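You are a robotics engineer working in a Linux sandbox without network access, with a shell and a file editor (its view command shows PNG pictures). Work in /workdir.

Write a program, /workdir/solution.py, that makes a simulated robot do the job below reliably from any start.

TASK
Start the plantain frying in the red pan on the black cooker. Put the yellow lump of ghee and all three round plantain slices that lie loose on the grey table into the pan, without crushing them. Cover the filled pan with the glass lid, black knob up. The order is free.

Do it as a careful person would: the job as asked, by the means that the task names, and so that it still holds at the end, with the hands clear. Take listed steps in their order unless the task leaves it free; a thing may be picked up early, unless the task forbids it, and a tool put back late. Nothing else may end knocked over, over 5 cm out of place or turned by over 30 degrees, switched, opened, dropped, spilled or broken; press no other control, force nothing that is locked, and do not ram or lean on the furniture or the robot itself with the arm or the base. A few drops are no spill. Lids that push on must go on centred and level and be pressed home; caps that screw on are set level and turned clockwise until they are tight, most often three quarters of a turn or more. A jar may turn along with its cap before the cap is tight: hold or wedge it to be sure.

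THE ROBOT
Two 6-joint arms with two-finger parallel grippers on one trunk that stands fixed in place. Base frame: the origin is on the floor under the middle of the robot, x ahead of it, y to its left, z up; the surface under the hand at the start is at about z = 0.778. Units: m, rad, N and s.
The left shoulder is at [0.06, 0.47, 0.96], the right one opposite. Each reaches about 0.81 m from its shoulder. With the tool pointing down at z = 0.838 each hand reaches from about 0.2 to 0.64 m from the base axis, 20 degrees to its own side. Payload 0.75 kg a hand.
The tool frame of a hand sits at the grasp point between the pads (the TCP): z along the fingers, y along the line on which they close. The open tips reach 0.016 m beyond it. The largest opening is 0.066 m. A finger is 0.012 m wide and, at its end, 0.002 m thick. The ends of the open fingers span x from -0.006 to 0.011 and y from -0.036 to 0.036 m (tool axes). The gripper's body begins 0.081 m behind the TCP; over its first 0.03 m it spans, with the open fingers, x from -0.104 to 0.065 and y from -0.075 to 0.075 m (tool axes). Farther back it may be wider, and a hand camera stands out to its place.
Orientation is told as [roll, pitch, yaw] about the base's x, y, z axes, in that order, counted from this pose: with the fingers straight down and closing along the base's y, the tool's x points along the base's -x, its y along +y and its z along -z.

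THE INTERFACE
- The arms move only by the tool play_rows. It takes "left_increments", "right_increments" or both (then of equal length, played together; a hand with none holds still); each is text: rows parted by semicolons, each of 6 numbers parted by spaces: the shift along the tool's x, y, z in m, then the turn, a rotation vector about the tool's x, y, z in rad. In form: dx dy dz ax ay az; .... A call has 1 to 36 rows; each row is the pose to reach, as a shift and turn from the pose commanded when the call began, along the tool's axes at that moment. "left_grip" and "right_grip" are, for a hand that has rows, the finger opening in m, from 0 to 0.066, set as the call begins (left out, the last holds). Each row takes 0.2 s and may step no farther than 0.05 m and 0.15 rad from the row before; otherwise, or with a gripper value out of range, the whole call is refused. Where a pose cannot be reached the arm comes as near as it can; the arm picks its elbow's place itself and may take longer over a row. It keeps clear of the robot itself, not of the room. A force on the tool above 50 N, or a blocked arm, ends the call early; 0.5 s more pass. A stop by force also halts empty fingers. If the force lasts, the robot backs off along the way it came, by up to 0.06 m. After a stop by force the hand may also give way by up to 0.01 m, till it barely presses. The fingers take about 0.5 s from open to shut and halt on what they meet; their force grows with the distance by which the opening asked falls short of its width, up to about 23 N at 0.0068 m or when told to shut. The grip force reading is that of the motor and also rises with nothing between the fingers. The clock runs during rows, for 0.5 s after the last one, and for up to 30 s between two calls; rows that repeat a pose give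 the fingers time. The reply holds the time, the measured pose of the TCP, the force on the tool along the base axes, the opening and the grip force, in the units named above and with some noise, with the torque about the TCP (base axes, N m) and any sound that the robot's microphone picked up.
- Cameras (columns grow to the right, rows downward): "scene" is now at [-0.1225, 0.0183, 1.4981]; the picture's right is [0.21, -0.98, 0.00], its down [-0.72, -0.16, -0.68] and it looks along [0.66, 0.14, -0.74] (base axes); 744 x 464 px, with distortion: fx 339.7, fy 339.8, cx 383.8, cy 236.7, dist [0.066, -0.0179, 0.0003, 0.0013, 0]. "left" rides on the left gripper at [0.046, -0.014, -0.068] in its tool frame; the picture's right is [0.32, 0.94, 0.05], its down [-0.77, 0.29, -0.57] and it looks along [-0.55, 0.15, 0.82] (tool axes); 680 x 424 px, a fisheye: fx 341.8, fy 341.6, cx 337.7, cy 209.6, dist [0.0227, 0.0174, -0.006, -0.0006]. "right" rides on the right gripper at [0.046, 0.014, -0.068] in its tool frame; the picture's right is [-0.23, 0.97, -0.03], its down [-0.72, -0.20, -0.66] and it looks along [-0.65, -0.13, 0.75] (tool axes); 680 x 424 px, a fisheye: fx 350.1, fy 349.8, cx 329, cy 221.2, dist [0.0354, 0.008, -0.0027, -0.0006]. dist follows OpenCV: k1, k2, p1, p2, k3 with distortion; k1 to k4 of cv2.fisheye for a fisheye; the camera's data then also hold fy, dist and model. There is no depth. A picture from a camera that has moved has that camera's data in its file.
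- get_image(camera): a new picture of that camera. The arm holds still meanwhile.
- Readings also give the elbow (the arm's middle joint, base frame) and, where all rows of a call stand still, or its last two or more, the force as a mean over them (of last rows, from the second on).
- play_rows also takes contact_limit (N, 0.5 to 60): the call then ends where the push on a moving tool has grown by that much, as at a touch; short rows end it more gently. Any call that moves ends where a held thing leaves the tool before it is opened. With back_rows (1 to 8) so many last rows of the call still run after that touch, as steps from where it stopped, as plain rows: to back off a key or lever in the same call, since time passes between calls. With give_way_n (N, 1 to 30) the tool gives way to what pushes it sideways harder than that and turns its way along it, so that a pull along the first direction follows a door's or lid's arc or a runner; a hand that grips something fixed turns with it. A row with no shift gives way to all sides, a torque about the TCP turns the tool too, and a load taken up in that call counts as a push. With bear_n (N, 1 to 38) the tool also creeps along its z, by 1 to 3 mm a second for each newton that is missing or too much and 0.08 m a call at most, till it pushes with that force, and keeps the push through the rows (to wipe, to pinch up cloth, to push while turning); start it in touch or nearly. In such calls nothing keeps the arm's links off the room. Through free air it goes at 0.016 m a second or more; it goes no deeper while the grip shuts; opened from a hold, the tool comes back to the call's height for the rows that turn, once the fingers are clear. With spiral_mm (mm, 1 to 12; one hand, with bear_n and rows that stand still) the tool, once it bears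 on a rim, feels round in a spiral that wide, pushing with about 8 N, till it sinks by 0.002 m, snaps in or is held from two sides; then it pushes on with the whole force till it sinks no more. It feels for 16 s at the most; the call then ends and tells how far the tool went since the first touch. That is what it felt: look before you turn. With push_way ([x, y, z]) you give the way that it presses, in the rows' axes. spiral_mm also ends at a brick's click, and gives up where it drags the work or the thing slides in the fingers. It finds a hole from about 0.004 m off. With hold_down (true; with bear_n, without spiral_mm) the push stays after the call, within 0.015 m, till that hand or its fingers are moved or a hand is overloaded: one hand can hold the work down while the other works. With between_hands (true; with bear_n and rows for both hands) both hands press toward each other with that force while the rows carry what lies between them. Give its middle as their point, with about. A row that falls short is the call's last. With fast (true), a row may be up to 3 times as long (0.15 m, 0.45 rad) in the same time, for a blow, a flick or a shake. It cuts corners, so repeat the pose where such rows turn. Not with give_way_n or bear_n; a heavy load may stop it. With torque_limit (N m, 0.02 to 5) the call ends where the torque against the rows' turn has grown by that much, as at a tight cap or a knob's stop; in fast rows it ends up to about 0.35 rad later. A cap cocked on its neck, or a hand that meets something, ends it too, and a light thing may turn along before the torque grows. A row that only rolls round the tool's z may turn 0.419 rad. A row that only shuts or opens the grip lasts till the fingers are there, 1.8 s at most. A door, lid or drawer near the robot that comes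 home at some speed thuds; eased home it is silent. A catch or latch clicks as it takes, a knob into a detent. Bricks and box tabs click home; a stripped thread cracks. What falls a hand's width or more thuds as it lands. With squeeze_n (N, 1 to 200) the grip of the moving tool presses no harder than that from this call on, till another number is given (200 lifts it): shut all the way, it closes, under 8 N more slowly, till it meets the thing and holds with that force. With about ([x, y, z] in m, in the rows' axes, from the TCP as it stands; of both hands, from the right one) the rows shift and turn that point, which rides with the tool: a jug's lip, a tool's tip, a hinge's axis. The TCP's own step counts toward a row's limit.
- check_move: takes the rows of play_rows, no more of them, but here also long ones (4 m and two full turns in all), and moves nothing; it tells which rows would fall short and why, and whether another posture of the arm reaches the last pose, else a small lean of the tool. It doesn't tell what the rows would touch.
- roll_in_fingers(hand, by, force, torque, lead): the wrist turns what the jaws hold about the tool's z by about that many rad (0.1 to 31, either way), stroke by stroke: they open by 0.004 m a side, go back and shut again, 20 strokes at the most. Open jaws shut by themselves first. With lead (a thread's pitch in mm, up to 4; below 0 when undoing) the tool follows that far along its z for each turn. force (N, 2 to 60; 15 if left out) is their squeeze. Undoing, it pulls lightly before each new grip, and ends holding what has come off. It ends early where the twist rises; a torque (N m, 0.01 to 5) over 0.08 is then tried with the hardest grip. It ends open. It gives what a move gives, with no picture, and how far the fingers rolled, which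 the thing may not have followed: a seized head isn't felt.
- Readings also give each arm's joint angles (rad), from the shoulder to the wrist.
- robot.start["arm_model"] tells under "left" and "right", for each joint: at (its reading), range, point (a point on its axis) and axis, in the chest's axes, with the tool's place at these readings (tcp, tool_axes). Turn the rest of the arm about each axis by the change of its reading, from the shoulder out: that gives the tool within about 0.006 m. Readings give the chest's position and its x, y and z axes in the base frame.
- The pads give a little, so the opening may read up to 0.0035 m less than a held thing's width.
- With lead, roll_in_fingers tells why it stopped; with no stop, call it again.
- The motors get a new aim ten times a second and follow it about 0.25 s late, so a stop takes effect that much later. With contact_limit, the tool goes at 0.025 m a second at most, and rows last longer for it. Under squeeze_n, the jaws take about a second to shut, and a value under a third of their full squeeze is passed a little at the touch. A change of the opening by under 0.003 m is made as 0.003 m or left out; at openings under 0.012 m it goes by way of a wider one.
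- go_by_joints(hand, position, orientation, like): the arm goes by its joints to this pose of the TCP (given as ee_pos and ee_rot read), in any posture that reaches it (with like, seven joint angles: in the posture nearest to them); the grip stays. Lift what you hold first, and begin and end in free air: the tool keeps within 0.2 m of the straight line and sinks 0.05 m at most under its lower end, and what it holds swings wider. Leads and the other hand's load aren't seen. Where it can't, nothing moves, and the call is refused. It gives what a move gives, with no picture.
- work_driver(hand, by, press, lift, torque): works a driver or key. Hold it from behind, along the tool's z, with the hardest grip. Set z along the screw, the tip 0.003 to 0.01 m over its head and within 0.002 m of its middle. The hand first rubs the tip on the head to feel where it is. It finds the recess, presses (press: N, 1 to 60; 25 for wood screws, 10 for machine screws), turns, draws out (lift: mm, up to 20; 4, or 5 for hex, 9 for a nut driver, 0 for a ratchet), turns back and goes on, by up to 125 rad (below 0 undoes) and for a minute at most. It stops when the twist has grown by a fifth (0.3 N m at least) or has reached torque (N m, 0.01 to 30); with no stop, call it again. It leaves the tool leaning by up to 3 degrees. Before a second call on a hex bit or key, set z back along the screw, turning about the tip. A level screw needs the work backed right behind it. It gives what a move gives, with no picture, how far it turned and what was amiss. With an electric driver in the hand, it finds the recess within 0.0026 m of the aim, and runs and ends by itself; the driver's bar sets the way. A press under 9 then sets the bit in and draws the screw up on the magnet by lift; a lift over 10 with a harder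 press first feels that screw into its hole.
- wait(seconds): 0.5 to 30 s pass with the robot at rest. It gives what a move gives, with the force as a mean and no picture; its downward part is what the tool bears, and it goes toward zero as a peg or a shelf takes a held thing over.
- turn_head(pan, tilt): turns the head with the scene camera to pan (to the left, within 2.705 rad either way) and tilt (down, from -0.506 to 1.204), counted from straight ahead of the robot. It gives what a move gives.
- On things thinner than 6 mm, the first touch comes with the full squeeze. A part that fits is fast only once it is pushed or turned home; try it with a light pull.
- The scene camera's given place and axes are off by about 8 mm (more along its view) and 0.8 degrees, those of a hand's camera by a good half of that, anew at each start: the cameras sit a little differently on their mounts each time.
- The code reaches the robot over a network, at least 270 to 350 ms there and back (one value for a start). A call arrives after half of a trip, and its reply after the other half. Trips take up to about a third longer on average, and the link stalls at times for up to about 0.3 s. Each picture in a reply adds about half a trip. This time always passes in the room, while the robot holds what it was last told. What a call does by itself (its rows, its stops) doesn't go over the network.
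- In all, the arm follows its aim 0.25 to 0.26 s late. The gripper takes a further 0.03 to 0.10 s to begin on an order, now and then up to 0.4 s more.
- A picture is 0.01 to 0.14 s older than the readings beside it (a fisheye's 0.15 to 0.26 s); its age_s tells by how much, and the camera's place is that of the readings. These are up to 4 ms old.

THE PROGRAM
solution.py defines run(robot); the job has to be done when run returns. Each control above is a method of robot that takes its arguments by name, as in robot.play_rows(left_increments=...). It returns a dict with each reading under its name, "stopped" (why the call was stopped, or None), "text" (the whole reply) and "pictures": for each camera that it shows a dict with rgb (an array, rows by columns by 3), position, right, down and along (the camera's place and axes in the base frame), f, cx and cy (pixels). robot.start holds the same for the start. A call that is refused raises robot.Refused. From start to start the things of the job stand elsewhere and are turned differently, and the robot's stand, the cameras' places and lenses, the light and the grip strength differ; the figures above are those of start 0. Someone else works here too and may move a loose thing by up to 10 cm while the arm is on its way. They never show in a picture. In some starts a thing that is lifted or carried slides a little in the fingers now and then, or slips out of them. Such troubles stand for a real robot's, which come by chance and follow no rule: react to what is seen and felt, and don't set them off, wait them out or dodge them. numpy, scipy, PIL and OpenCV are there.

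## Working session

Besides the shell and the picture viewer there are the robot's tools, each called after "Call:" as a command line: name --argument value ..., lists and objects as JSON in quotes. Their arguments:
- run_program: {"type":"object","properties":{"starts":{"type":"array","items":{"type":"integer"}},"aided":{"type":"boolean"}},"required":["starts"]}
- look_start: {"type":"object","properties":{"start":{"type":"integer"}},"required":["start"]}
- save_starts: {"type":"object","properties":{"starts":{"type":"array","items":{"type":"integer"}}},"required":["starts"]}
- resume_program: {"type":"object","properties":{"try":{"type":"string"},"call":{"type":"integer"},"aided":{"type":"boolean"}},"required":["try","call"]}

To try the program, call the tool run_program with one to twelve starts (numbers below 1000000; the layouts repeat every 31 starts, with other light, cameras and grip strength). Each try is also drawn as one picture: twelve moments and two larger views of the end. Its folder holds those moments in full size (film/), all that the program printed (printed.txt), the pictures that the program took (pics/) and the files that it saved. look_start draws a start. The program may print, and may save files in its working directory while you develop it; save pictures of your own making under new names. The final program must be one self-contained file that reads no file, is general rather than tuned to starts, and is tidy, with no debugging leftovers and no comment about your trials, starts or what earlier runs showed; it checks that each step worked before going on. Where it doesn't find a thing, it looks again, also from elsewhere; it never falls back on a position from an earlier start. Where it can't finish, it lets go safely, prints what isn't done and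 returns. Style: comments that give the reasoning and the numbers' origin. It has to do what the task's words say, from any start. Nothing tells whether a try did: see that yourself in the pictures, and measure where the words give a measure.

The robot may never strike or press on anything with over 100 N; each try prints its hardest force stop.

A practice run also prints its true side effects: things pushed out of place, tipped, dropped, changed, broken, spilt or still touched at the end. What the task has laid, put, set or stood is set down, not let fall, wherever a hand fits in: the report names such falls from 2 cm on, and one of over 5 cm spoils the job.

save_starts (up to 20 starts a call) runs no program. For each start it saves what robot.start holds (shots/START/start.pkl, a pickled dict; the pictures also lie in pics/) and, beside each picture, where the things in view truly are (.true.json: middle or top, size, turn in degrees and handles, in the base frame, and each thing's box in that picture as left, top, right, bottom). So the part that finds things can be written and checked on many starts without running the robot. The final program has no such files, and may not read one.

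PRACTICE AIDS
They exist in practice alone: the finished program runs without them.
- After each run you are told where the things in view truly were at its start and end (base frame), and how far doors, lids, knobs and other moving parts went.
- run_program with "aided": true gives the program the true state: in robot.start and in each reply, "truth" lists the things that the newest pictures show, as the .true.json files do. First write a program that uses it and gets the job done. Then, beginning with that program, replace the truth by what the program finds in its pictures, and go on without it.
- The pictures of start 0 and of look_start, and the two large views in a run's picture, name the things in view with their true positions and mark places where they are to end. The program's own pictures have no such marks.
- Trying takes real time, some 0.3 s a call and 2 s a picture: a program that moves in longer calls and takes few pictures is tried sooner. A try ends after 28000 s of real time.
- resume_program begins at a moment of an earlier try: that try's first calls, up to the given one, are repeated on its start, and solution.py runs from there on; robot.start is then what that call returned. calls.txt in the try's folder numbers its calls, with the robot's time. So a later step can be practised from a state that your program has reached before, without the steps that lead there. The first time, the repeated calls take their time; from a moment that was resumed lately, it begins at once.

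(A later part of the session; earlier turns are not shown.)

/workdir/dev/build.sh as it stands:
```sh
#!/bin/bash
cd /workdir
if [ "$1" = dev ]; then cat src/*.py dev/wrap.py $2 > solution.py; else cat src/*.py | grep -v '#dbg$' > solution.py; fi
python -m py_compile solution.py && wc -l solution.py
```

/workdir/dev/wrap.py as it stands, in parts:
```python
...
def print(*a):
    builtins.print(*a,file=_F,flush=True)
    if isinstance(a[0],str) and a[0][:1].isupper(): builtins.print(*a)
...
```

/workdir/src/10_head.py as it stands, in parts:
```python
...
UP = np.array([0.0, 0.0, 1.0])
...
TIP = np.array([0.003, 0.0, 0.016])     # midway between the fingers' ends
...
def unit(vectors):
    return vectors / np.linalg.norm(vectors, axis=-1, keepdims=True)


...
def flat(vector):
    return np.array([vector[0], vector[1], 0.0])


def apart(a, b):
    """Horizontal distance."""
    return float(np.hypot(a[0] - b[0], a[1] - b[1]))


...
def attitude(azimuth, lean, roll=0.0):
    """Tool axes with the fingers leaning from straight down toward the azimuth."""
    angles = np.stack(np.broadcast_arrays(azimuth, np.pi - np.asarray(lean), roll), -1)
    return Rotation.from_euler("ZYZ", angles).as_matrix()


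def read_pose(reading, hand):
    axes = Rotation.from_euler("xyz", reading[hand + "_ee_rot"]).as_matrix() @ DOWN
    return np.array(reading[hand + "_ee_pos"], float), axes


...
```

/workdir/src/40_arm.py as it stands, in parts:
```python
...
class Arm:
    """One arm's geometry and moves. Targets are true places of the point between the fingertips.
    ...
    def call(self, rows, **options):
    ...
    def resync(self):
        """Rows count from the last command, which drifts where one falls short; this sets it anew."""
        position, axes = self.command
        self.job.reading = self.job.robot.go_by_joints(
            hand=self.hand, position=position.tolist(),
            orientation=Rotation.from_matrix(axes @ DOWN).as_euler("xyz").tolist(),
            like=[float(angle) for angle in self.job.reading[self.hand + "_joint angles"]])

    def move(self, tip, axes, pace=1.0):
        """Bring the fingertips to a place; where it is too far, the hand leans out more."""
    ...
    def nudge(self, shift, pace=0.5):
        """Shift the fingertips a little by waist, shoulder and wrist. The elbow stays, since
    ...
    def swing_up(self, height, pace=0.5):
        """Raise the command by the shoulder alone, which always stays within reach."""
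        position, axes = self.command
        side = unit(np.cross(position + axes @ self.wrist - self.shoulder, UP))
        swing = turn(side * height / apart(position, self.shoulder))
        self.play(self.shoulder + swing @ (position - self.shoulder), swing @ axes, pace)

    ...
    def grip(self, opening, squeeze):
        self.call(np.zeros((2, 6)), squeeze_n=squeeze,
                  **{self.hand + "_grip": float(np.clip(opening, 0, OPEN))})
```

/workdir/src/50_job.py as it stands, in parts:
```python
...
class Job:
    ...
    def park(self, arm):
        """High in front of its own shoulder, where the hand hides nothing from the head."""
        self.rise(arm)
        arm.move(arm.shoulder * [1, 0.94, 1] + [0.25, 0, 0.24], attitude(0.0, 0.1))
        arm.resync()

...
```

```bash
cd /workdir && cat > dev/c3.py <<'E'
import sys,glob,pickle,time,os,types
for f in sorted(glob.glob('src/[1-4]*.py')): exec(open(f).read())
np.set_printoptions(precision=1,suppress=True,linewidth=200)
for d in sys.argv[1:]:
    L=pickle.load(open(d+'/log.pkl','rb'));A=Arm(types.SimpleNamespace(reading=L[0][2]),'right');print(d)
    z0=0;line='';n=0
    for nme,k,r in L:
        if 'right_ee_pos' not in r: continue
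        p,R=read_pose(r,'right');w=p+R@A.wrist-A.shoulder;F=np.array(r['right_force']);out=unit(flat(w));T=np.array(r['right_ft_torque'])@np.cross(out,UP)
        if p[2]<z0+.001 and p[2]<.92 and 'right_grip' not in k: line+=' %.0f:%.1f(%.1f)'%(1000*(z0-p[2]),np.cross(w,F)@np.cross(out,UP),T)
        elif line:
            n+=1
            if n<7: print('  r%.2f'%apart(p,A.shoulder),line)
            line=''
        z0=p[2]
    print(line)
E
python dev/c3.py runs/008_start0 runs/008_start2 runs/008_start3 runs/009_start2
```

```text
runs/008_start0
  r0.58  165:2.8(-0.4) 21:2.5(-0.4) 20:2.5(-0.4) 7:3.8(-0.3) 0:6.5(-0.7)
  r0.56  166:2.3(-0.3) 18:2.2(-0.4) 20:2.4(-0.4) 9:2.3(-0.5) 1:4.9(-0.5) 0:7.7(-0.7) 0:9.0(-0.1) 0:11.5(-0.4) 0:12.6(-0.9) 0:14.3(-0.9) 0:15.4(-1.0) -0:13.2(-1.2)
  r0.55  165:2.6(-0.4) 19:2.9(-0.4) 23:2.3(-0.4) 4:2.6(-0.4) 3:2.9(-0.4) 4:1.7(0.5) 2:2.8(-0.5) 0:4.8(-0.5) -0:1.8(-0.5)
  r0.55  121:-3.2(-0.4)
  r0.47  160:2.0(-0.4) 20:2.3(-0.4) 17:2.4(-0.4) 7:2.4(-0.4) 5:2.3(-0.2) 3:2.5(-0.4) 1:3.4(-0.4) -1:0.4(-0.2)
  r0.55  93:2.0(-0.4) 25:2.4(-0.4) 6:2.6(-0.4) 2:2.5(-0.4) 7:1.6(0.4)

runs/008_start2
  r0.63  171:2.8(-0.1) 19:2.6(0.4) 15:1.7(-0.3) 4:1.7(-0.4) 4:2.4(0.2) 2:2.3(-0.1) -0:2.9(-0.4) 7:0.6(-0.4)
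  r0.56  120:-2.8(-0.4) -0:-0.4(-0.4)
  r0.59  172:2.9(-0.4) 16:2.4(-0.3) 21:3.1(-0.4) 8:2.6(-0.2) 1:2.8(-0.2) 1:3.3(-0.3) 2:2.6(-0.4) 4:2.8(-0.4) 1:2.8(-0.3) 2:3.6(-0.4) 0:4.9(0.2) 0:3.7(-0.4)
  r0.57  102:2.0(0.3) 19:2.6(-0.3) 6:3.5(-0.3) 3:2.6(-0.2) 7:1.8(0.3)
  r0.69  171:3.1(-0.4) 20:2.6(0.3) 14:2.7(-0.4) 6:2.8(-0.2) -1:3.0(-0.4) 7:1.7(0.4) 3:2.9(-0.2) -1:3.3(-0.4) -0:1.3(-0.4)
  r0.63  119:-2.0(-0.4) -0:1.2(-0.4)

runs/008_start3
  r0.62  174:2.7(0.2) 18:2.9(-0.3) 19:2.4(-0.3) 7:1.5(-0.3) 4:1.2(0.3) 0:2.4(-0.3)
  r0.60  104:2.0(0.3) 20:2.5(-0.3) 7:2.2(0.3) 3:1.7(-0.1) 2:1.5(-0.1)
  r0.67  171:1.9(0.2) 23:2.1(0.3) 8:2.8(-0.3) 9:2.9(0.3) 4:2.9(-0.4) 0:3.2(-0.4) 5:2.7(0.3) 0:3.0(-0.4) 2:0.6(0.3)
  r0.65  96:2.9(-0.3) 25:3.3(-0.3) 5:2.1(-0.1) -1:2.6(-0.3) 10:2.6(0.3)
  r0.73  181:2.9(-0.3) 11:2.3(0.2) 11:2.4(-0.3) 7:1.8(-0.3) 7:3.0(-0.3) 3:3.2(-0.4) 0:3.4(-0.3) 1:0.7(0.3)
  r0.67  69:2.6(-0.4) 22:2.5(-0.3) 9:2.9(-0.4) 4:2.1(0.3)

runs/009_start2
 179:2.3(-0.4) 0:2.1(-0.4) 0:2.2(-0.4) 0:2.3(-0.4) 0:2.0(-0.4) 3:2.3(-0.4) 3:2.0(-0.4) 5:1.9(0.1) 2:1.9(-0.3) 2:2.1(-0.4) 3:2.4(-0.4) 4:2.0(-0.4) 2:2.0(-0.3) 4:1.8(0.1) 3:2.0(-0.4) 1:4.3(-0.5) 0:6.7(-0.6) -0:9.2(-0.6) 0:10.9(-0.7) 0:12.9(-0.8) 0:15.4(-0.9) -1:1.7(-0.1)
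```

```bash
cd /workdir && cat > dev/e1.py <<'E'
def _run(robot):
    J=Job(robot);A=J.right;J.park(A)
    def show(tag):
        r=J.reading;p,R=read_pose(r,'right');F=np.array(r['right_force']);w=p+R@A.wrist-A.shoulder;out=unit(flat(w));q=r['right_joint angles']
        print('  %s z %.4f lag %5.1f sh %.1f Fr %.0f'%(tag,(p+R@TIP)[2],1000*(p-A.command[0])[2],np.cross(w,F)@np.cross(out,UP),F@out),q[1],q[3],q[5])
    for X,lean in (([.70,-.47,.90],0.0),([.74,-.47,.86],0.4),([.70,-.47,.86],0.6)):
        X=np.array(X);A.move(X+[0,0,.2],attitude(0,lean));A.move(X+[0,0,.02],attitude(0,lean));show('mv')
        for i in range(4): A.call(np.zeros((1,6)));show('zero')
        for i in range(2): J.reading=robot.wait(seconds=1);show('wait')
        for i in range(4): A.nudge(-.003*UP);show('nudge');A.call(np.zeros((2,6)));show('  zero')
        for i in range(4): A.swing_up(-.003);show('swing')
        A.grip(.04,2);show('grip');A.grip(.066,200);show('grip')
        A.move(X+[0,0,.2],attitude(0,lean))
E
dev/build.sh dev dev/e1.py
```

```text
1248 solution.py
```

Call:
run_program --starts '[2]' --aided true

```text
start 2: the program ran to its end; ended at 103 s after 71 calls; force stops 0; side effects: none; picture: runs/010_start2/film.png
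truly, at the start (base frame, m): ghee lump middle [0.621, -0.127, 0.795]; red kadai pan middle [0.383, 0.035, 0.892], turned -33.0 degrees; plantain slice middle [0.625, -0.207, 0.792]; plantain slice middle [0.606, -0.279, 0.793]; plantain slice middle [0.68, -0.162, 0.792]; glass pan lid middle [0.342, 0.489, 0.817], turned 108.0 degrees; lock key middle [0.297, -0.139, 0.846], slid to -0.0 (shut 0.0, open 0.001); timer key middle [0.322, -0.138, 0.846], slid to -0.0 (shut 0.0, open 0.001); down key middle [0.345, -0.137, 0.846], slid to -0.0 (shut 0.0, open 0.001); up key middle [0.459, -0.131, 0.846], slid to -0.0 (shut 0.0, open 0.001); induction cooker middle [0.39, 0.021, 0.817], turned 3.0 degrees; menu key middle [0.483, -0.13, 0.846], slid to -0.0 (shut 0.0, open 0.001); power key middle [0.509, -0.129, 0.846], slid to -0.0 (shut 0.0, open 0.001)
truly, at the end (base frame, m): ghee lump middle [0.621, -0.127, 0.795]; red kadai pan middle [0.383, 0.035, 0.892], turned -33.0 degrees; plantain slice middle [0.625, -0.207, 0.792]; plantain slice middle [0.606, -0.279, 0.793]; plantain slice middle [0.68, -0.162, 0.792]; glass pan lid middle [0.342, 0.489, 0.817], turned 108.0 degrees; spoon rest middle [0.669, -0.381, 0.801], turned 160.0 degrees; steel serving plate middle [0.652, -0.569, 0.799], turned -93.0 degrees; spoon middle [0.814, -0.55, 0.796], turned 91.0 degrees; cashew middle [0.827, -0.32, 0.794], turned -114.0 degrees; cashew bowl middle [0.84, -0.304, 0.807], turned -132.0 degrees; cashew middle [0.839, -0.307, 0.794], turned -111.0 degrees; cashew middle [0.825, -0.291, 0.795], turned 160.0 degrees; cashew middle [0.856, -0.317, 0.795], turned -20.0 degrees; induction cooker middle [0.39, 0.021, 0.817], turned 3.0 degrees; cashew middle [0.844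, -0.296, 0.796], turned 74.0 degrees
truly, parts that move: lock key slides from 0 (shut) to 1 (open) mm: -0 at the start, -0 to -0 on the way, -0 at the end; timer key slides from 0 (shut) to 1 (open) mm: -0 at the start, -0 to -0 on the way, -0 at the end; down key slides from 0 (shut) to 1 (open) mm: -0 at the start, -0 to -0 on the way, -0 at the end; up key slides from 0 (shut) to 1 (open) mm: -0 at the start, -0 to -0 on the way, -0 at the end; menu key slides from 0 (shut) to 1 (open) mm: -0 at the start, -0 to -0 on the way, -0 at the end; power key slides from 0 (shut) to 1 (open) mm: -0 at the start, -0 to -0 on the way, -0 at the end
```

```bash
cd /workdir && grep -v '^      \.' runs/010_start2/trace.txt | sed 's/  */ /g' | cut -c1-200; grep plan runs/008_start3/trace.txt
```

```text
 mv z 0.9114 lag -8.5 sh 2.3 Fr -23 0.944 0.525 1.372
 zero z 0.9103 lag -9.6 sh 2.5 Fr -27 0.946 0.525 1.372
 zero z 0.9103 lag -9.6 sh 2.9 Fr -27 0.946 0.525 1.372
 zero z 0.9103 lag -9.6 sh 2.5 Fr -27 0.946 0.525 1.372
 zero z 0.9103 lag -9.6 sh 2.6 Fr -26 0.946 0.525 1.372
 wait z 0.9103 lag -9.6 sh 2.9 Fr -27 0.946 0.525 1.372
 wait z 0.9103 lag -9.6 sh 2.4 Fr -26 0.946 0.525 1.372
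 nudge z 0.9069 lag -10.0 sh 1.6 Fr 12 0.946 0.536 1.358
 zero z 0.9068 lag -10.1 sh 1.4 Fr 12 0.946 0.536 1.356
 nudge z 0.9044 lag -9.5 sh 2.6 Fr -8 0.958 0.518 1.374
 zero z 0.9044 lag -9.5 sh 2.5 Fr -6 0.958 0.518 1.374
 nudge z 0.9021 lag -8.9 sh 2.1 Fr 5 0.958 0.525 1.363
 zero z 0.9021 lag -8.9 sh 2.6 Fr 3 0.958 0.525 1.363
 nudge z 0.8983 lag -9.7 sh 1.8 Fr -35 0.974 0.506 1.379
 zero z 0.8986 lag -9.4 sh 2.2 Fr -34 0.976 0.504 1.381
 swing z 0.8956 lag -9.4 sh 1.7 Fr 11 0.976 0.511 1.37
 swing z 0.8920 lag -10.0 sh 2.6 Fr -34 0.981 0.513 1.375
 swing z 0.8883 lag -10.7 sh 1.4 Fr 12 0.984 0.518 1.368
 swing z 0.8829 lag -13.1 sh 1.0 Fr 15 0.984 0.536 1.354
 grip z 0.8821 lag -13.9 sh 1.5 Fr -5 0.991 0.522 1.372
 grip z 0.8859 lag -10.1 sh 2.5 Fr -34 0.995 0.504 1.379
 mv z 0.8696 lag -10.3 sh 2.5 Fr -26 1.045 0.499 1.169
 zero z 0.8696 lag -10.3 sh 2.1 Fr -17 1.045 0.499 1.169
 zero z 0.8696 lag -10.3 sh 2.0 Fr -17 1.045 0.499 1.169
 zero z 0.8696 lag -10.3 sh 1.8 Fr -17 1.045 0.499 1.169
 zero z 0.8696 lag -10.3 sh 2.5 Fr -17 1.045 0.499 1.169
 wait z 0.8696 lag -10.3 sh 2.0 Fr -17 1.045 0.499 1.169
 wait z 0.8696 lag -10.3 sh 2.6 Fr -18 1.045 0.499 1.169
 nudge z 0.8700 lag -6.9 sh 3.3 Fr -4 1.045 0.499 1.166
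 zero z 0.8690 lag -7.9 sh 2.9 Fr -9 1.047 0.499 1.166
 nudge z 0.8654 lag -8.5 sh 2.8 Fr -13 1.052 0.499 1.162
 zero z 0.8654 lag -8.5 sh 3.4 Fr -13 1.052 0.499 1.162
 nudge z 0.8607 lag -10.2 sh 2.3 Fr -20 1.077 0.463 1.185
 zero z 0.8607 lag -10.2 sh 2.4 Fr -9 1.077 0.463 1.185
 nudge z 0.8601 lag -7.9 sh 2.7 Fr 9 1.077 0.464 1.18
 zero z 0.8600 lag -8.0 sh 2.0 Fr 9 1.077 0.464 1.18
 swing z 0.8544 lag -10.6 sh 1.6 Fr 11 1.079 0.482 1.166
 swing z 0.8486 lag -13.3 sh 1.4 Fr -30 1.079 0.499 1.157
 swing z 0.8480 lag -10.9 sh 1.7 Fr -35 1.082 0.492 1.162
 swing z 0.8471 lag -8.8 sh 2.4 Fr 10 1.082 0.496 1.155
 grip z 0.8370 lag -18.9 sh -0.3 Fr 20 1.094 0.501 1.154
 grip z 0.8452 lag -10.7 sh 2.3 Fr -34 1.1 0.464 1.18
 mv z 0.8759 lag -4.0 sh 2.5 Fr 5 0.691 1.206 0.654
 zero z 0.8757 lag -4.2 sh 2.6 Fr 5 0.691 1.206 0.653
 zero z 0.8757 lag -4.2 sh 2.8 Fr 5 0.691 1.206 0.653
 zero z 0.8757 lag -4.2 sh 3.0 Fr 5 0.691 1.206 0.653
 zero z 0.8757 lag -4.2 sh 2.7 Fr 5 0.691 1.206 0.653
 wait z 0.8757 lag -4.2 sh 3.1 Fr 4 0.691 1.206 0.653
 wait z 0.8756 lag -4.3 sh 2.5 Fr 4 0.691 1.208 0.653
 nudge z 0.8731 lag -3.8 sh 2.9 Fr 4 0.695 1.211 0.646
 zero z 0.8727 lag -4.2 sh 2.7 Fr 4 0.695 1.211 0.644
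 nudge z 0.8671 lag -6.8 sh 1.8 Fr -14 0.703 1.211 0.651
 zero z 0.8660 lag -7.8 sh 2.3 Fr -17 0.703 1.211 0.651
 nudge z 0.8640 lag -6.9 sh 2.8 Fr -8 0.707 1.211 0.651
 zero z 0.8640 lag -6.9 sh 2.2 Fr -7 0.707 1.211 0.651
 nudge z 0.8631 lag -4.9 sh 2.9 Fr 2 0.71 1.211 0.642
 zero z 0.8631 lag -4.9 sh 2.7 Fr 1 0.71 1.211 0.642
 swing z 0.8587 lag -6.2 sh 3.0 Fr -4 0.717 1.211 0.642
 swing z 0.8554 lag -6.5 sh 2.6 Fr -6 0.723 1.211 0.642
 swing z 0.8536 lag -5.3 sh 2.7 Fr -8 0.726 1.211 0.641
 swing z 0.8503 lag -5.5 sh 2.3 Fr -7 0.731 1.211 0.641
 grip z 0.8475 lag -8.3 sh 1.9 Fr 8 0.737 1.211 0.637
 grip z 0.8467 lag -9.1 sh 1.6 Fr -14 0.735 1.213 0.644
  plan swing -0.00 lean 0.07 roll 0.00 ahead 0.002 aside 0.000 width 0.038
  plan swing -0.00 lean 0.32 roll 0.00 ahead 0.002 aside 0.000 width 0.040
  plan swing 0.36 lean 0.77 roll 0.00 ahead 0.002 aside 0.000 width 0.036
  plan swing 0.60 lean 0.74 roll 0.00 ahead -0.003 aside 0.000 width 0.040
```

```bash
cd /workdir && cat > dev/e1.py <<'E'
def _run(robot):
    J=Job(robot);A=J.right;J.park(A)
    def show(tag):
        r=J.reading;p,R=read_pose(r,'right');F=np.array(r['right_force']);w=p+R@A.wrist-A.shoulder;out=unit(flat(w));q=r['right_joint angles']
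        print('  %.1f %s z %.4f lag %5.1f sh %.1f Fr %.0f'%(r['clock'],tag,(p+R@TIP)[2],1000*(p-A.command[0])[2],np.cross(w,F)@np.cross(out,UP),F@out),q[1],q[3],q[5],A.opening)
    X=np.array([.74,-.47,.90]);lean=.4
    A.move(X+[0,0,.2],attitude(0,lean));A.move(X+[0,0,.02],attitude(0,lean));show('mv')
    for w in (.04,.066,.04,.066): A.call(np.zeros((1,6)),right_grip=w);show('plain1')
    for w in (.04,.066): A.call(np.zeros((8,6)),right_grip=w);show('plain8')
    A.call(np.zeros((12,6)));show('zero12')
    A.call(np.zeros((1,6)),squeeze_n=1.5);show('sq only')
    for w in (.04,.066,.04,.066): A.call(np.zeros((1,6)),right_grip=w);show('soft1')
    for w in (.04,.066,.04,.066): A.call(np.zeros((1,6)),right_grip=w,squeeze_n=1.5);show('soft+sq')
    play=A.play
    def viajoints(p,R,pace): A.command=p,R;A.resync()
    A.play=viajoints
    for i in range(10): A.swing_up(-.003);show('joints')
    for w in (.04,.066): A.call(np.zeros((1,6)),right_grip=w);show('soft1')
    for i in range(10): A.swing_up(.005);show('joints up')
    print(' '+J.reading['text'][:300])
E
dev/build.sh dev dev/e1.py
```

```text
1255 solution.py
```

Call:
run_program --starts '[2]' --aided true

```text
start 2: the program ran to its end; ended at 67 s after 42 calls; force stops 0; side effects: none; picture: runs/011_start2/film.png
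truly, at the start (base frame, m): ghee lump middle [0.621, -0.127, 0.795]; red kadai pan middle [0.383, 0.035, 0.892], turned -33.0 degrees; plantain slice middle [0.625, -0.207, 0.792]; plantain slice middle [0.606, -0.279, 0.793]; plantain slice middle [0.68, -0.162, 0.792]; glass pan lid middle [0.342, 0.489, 0.817], turned 108.0 degrees; lock key middle [0.297, -0.139, 0.846], slid to -0.0 (shut 0.0, open 0.001); timer key middle [0.322, -0.138, 0.846], slid to -0.0 (shut 0.0, open 0.001); down key middle [0.345, -0.137, 0.846], slid to -0.0 (shut 0.0, open 0.001); up key middle [0.459, -0.131, 0.846], slid to -0.0 (shut 0.0, open 0.001); induction cooker middle [0.39, 0.021, 0.817], turned 3.0 degrees; menu key middle [0.483, -0.13, 0.846], slid to -0.0 (shut 0.0, open 0.001); power key middle [0.509, -0.129, 0.846], slid to -0.0 (shut 0.0, open 0.001)
truly, at the end (base frame, m): ghee lump middle [0.621, -0.127, 0.795]; red kadai pan middle [0.383, 0.035, 0.892], turned -33.0 degrees; plantain slice middle [0.625, -0.207, 0.792]; plantain slice middle [0.606, -0.279, 0.793]; plantain slice middle [0.68, -0.162, 0.792]; glass pan lid middle [0.342, 0.489, 0.817], turned 108.0 degrees; spoon middle [0.814, -0.55, 0.796], turned 91.0 degrees; spoon rest middle [0.669, -0.381, 0.801], turned 160.0 degrees; steel serving plate middle [0.652, -0.569, 0.799], turned -93.0 degrees; cashew bowl middle [0.84, -0.304, 0.807], turned -132.0 degrees; cashew middle [0.839, -0.307, 0.794], turned -111.0 degrees; teaspoon middle [0.887, -0.607, 0.794], turned 76.0 degrees; cashew middle [0.856, -0.317, 0.795], turned -20.0 degrees; coconut bowl middle [0.93, -0.421, 0.807], turned -110.0 degrees; cashew middle [0.825, -0.291, 0.795], turned 160.0 degrees; cashew middle [0.844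, -0.296, 0.796], turned 74.0 degrees
truly, parts that move: lock key slides from 0 (shut) to 1 (open) mm: -0 at the start, -0 to -0 on the way, -0 at the end; timer key slides from 0 (shut) to 1 (open) mm: -0 at the start, -0 to -0 on the way, -0 at the end; down key slides from 0 (shut) to 1 (open) mm: -0 at the start, -0 to -0 on the way, -0 at the end; up key slides from 0 (shut) to 1 (open) mm: -0 at the start, -0 to -0 on the way, -0 at the end; menu key slides from 0 (shut) to 1 (open) mm: -0 at the start, -0 to -0 on the way, -0 at the end; power key slides from 0 (shut) to 1 (open) mm: -0 at the start, -0 to -0 on the way, -0 at the end
```

```bash
cd /workdir && grep -v '^      \.' runs/011_start2/trace.txt | sed 's/  */ /g' | cut -c1-200
```

```text
 10.5 mv z 0.9086 lag -11.3 sh 1.9 Fr -34 0.974 0.524 1.164 0.066
 12.0 plain1 z 0.9089 lag -11.0 sh 2.6 Fr -35 0.979 0.513 1.173 0.0399
 13.2 plain1 z 0.9031 lag -16.8 sh 0.8 Fr -18 0.979 0.531 1.157 0.066
 14.5 plain1 z 0.9031 lag -16.8 sh 0.4 Fr 3 0.979 0.531 1.159 0.0399
 15.7 plain1 z 0.9031 lag -16.8 sh 0.1 Fr -17 0.979 0.531 1.159 0.066
 18.4 plain8 z 0.9058 lag -14.1 sh 1.1 Fr -11 0.979 0.522 1.162 0.0399
 21.1 plain8 z 0.9090 lag -10.9 sh 2.1 Fr -35 0.986 0.497 1.185 0.066
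 24.3 zero12 z 0.9090 lag -10.9 sh 2.2 Fr -34 0.986 0.497 1.185 0.066
 25.4 sq only z 0.9090 lag -10.9 sh 2.3 Fr -34 0.986 0.497 1.185 0.066
 28.1 soft1 z 0.9038 lag -16.1 sh 1.0 Fr -19 0.986 0.511 1.171 0.0381
 29.4 soft1 z 0.9038 lag -16.1 sh 0.7 Fr 2 0.988 0.511 1.171 0.066
 32.2 soft1 z 0.9036 lag -16.3 sh 0.3 Fr -19 0.986 0.511 1.173 0.0389
 33.5 soft1 z 0.9071 lag -12.8 sh 1.5 Fr -6 0.986 0.503 1.178 0.066
 35.9 soft+sq z 0.9037 lag -16.2 sh 0.7 Fr -19 0.986 0.513 1.168 0.0389
 37.2 soft+sq z 0.9037 lag -16.2 sh 1.0 Fr 3 0.988 0.513 1.168 0.066
 39.8 soft+sq z 0.9036 lag -16.3 sh 1.3 Fr -19 0.986 0.513 1.168 0.0381
 40.9 soft+sq z 0.9035 lag -16.4 sh 0.6 Fr 2 0.988 0.513 1.168 0.066
 42.0 joints z 0.9028 lag -14.1 sh 0.6 Fr 15 0.988 0.515 1.166 0.066
 43.1 joints z 0.9025 lag -11.4 sh 1.3 Fr 12 0.988 0.515 1.168 0.066
 44.2 joints z 0.8970 lag -13.9 sh 0.6 Fr 9 0.988 0.532 1.157 0.066
 45.2 joints z 0.8980 lag -9.9 sh 1.9 Fr 11 0.991 0.52 1.166 0.066
 46.3 joints z 0.8941 lag -10.7 sh 2.2 Fr -34 1.007 0.497 1.182 0.066
 47.4 joints z 0.8910 lag -10.8 sh 1.6 Fr 12 1.009 0.504 1.175 0.066
 48.5 joints z 0.8817 lag -17.1 sh 0.4 Fr 20 1.011 0.532 1.155 0.066
 49.6 joints z 0.8848 lag -11.0 sh 2.7 Fr -34 1.021 0.499 1.182 0.066
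 50.7 joints z 0.8804 lag -12.3 sh 1.7 Fr 12 1.023 0.51 1.171 0.066
 51.8 joints z 0.8783 lag -11.4 sh 2.5 Fr -34 1.023 0.517 1.168 0.066
 54.4 soft1 z 0.8790 lag -10.7 sh 1.8 Fr -35 1.025 0.51 1.176 0.0381
 55.5 soft1 z 0.8783 lag -11.4 sh 1.8 Fr -35 1.025 0.511 1.178 0.066
 56.6 joints up z 0.8776 lag -17.1 sh 0.3 Fr 18 1.025 0.515 1.168 0.066
 57.6 joints up z 0.8817 lag -18.0 sh 1.3 Fr -28 1.025 0.501 1.183 0.066
 58.7 joints up z 0.8786 lag -26.1 sh -1.8 Fr 28 1.025 0.511 1.171 0.066
 59.8 joints up z 0.8785 lag -31.2 sh -2.6 Fr 30 1.025 0.51 1.171 0.066
 60.9 joints up z 0.8791 lag -35.6 sh -3.5 Fr 32 1.025 0.51 1.173 0.066
 62.0 joints up z 0.8841 lag -35.6 sh -3.7 Fr -7 1.023 0.496 1.185 0.066
 63.0 joints up z 0.8837 lag -41.0 sh -4.0 Fr 22 1.019 0.504 1.178 0.066
 64.1 joints up z 0.8861 lag -43.7 sh -5.1 Fr -1 1.019 0.499 1.183 0.066
 65.2 joints up z 0.8961 lag -38.7 sh -4.3 Fr 40 1.002 0.504 1.175 0.066
 66.3 joints up z 0.9019 lag -38.0 sh -4.5 Fr 40 0.983 0.525 1.161 0.066
 clock: 66.3
left_ee_pos: [0.2604, 0.1291, 1.125]
left_ee_rot: [0.01, 0.005, -0.002]
left_force: [0.6, 1.4, -1.2]
left_ft_torque: [-0.04, 0.02, -0.06]
left_gripper_width: 0.066
left_grasp_force: 0.0
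left_joint angles: [1.04, 0.166, 0.0, 1.14, 0.0, 1.848, 1.038]
left_elbow: [0.1148, 0.3771, 1.246]
rig
```

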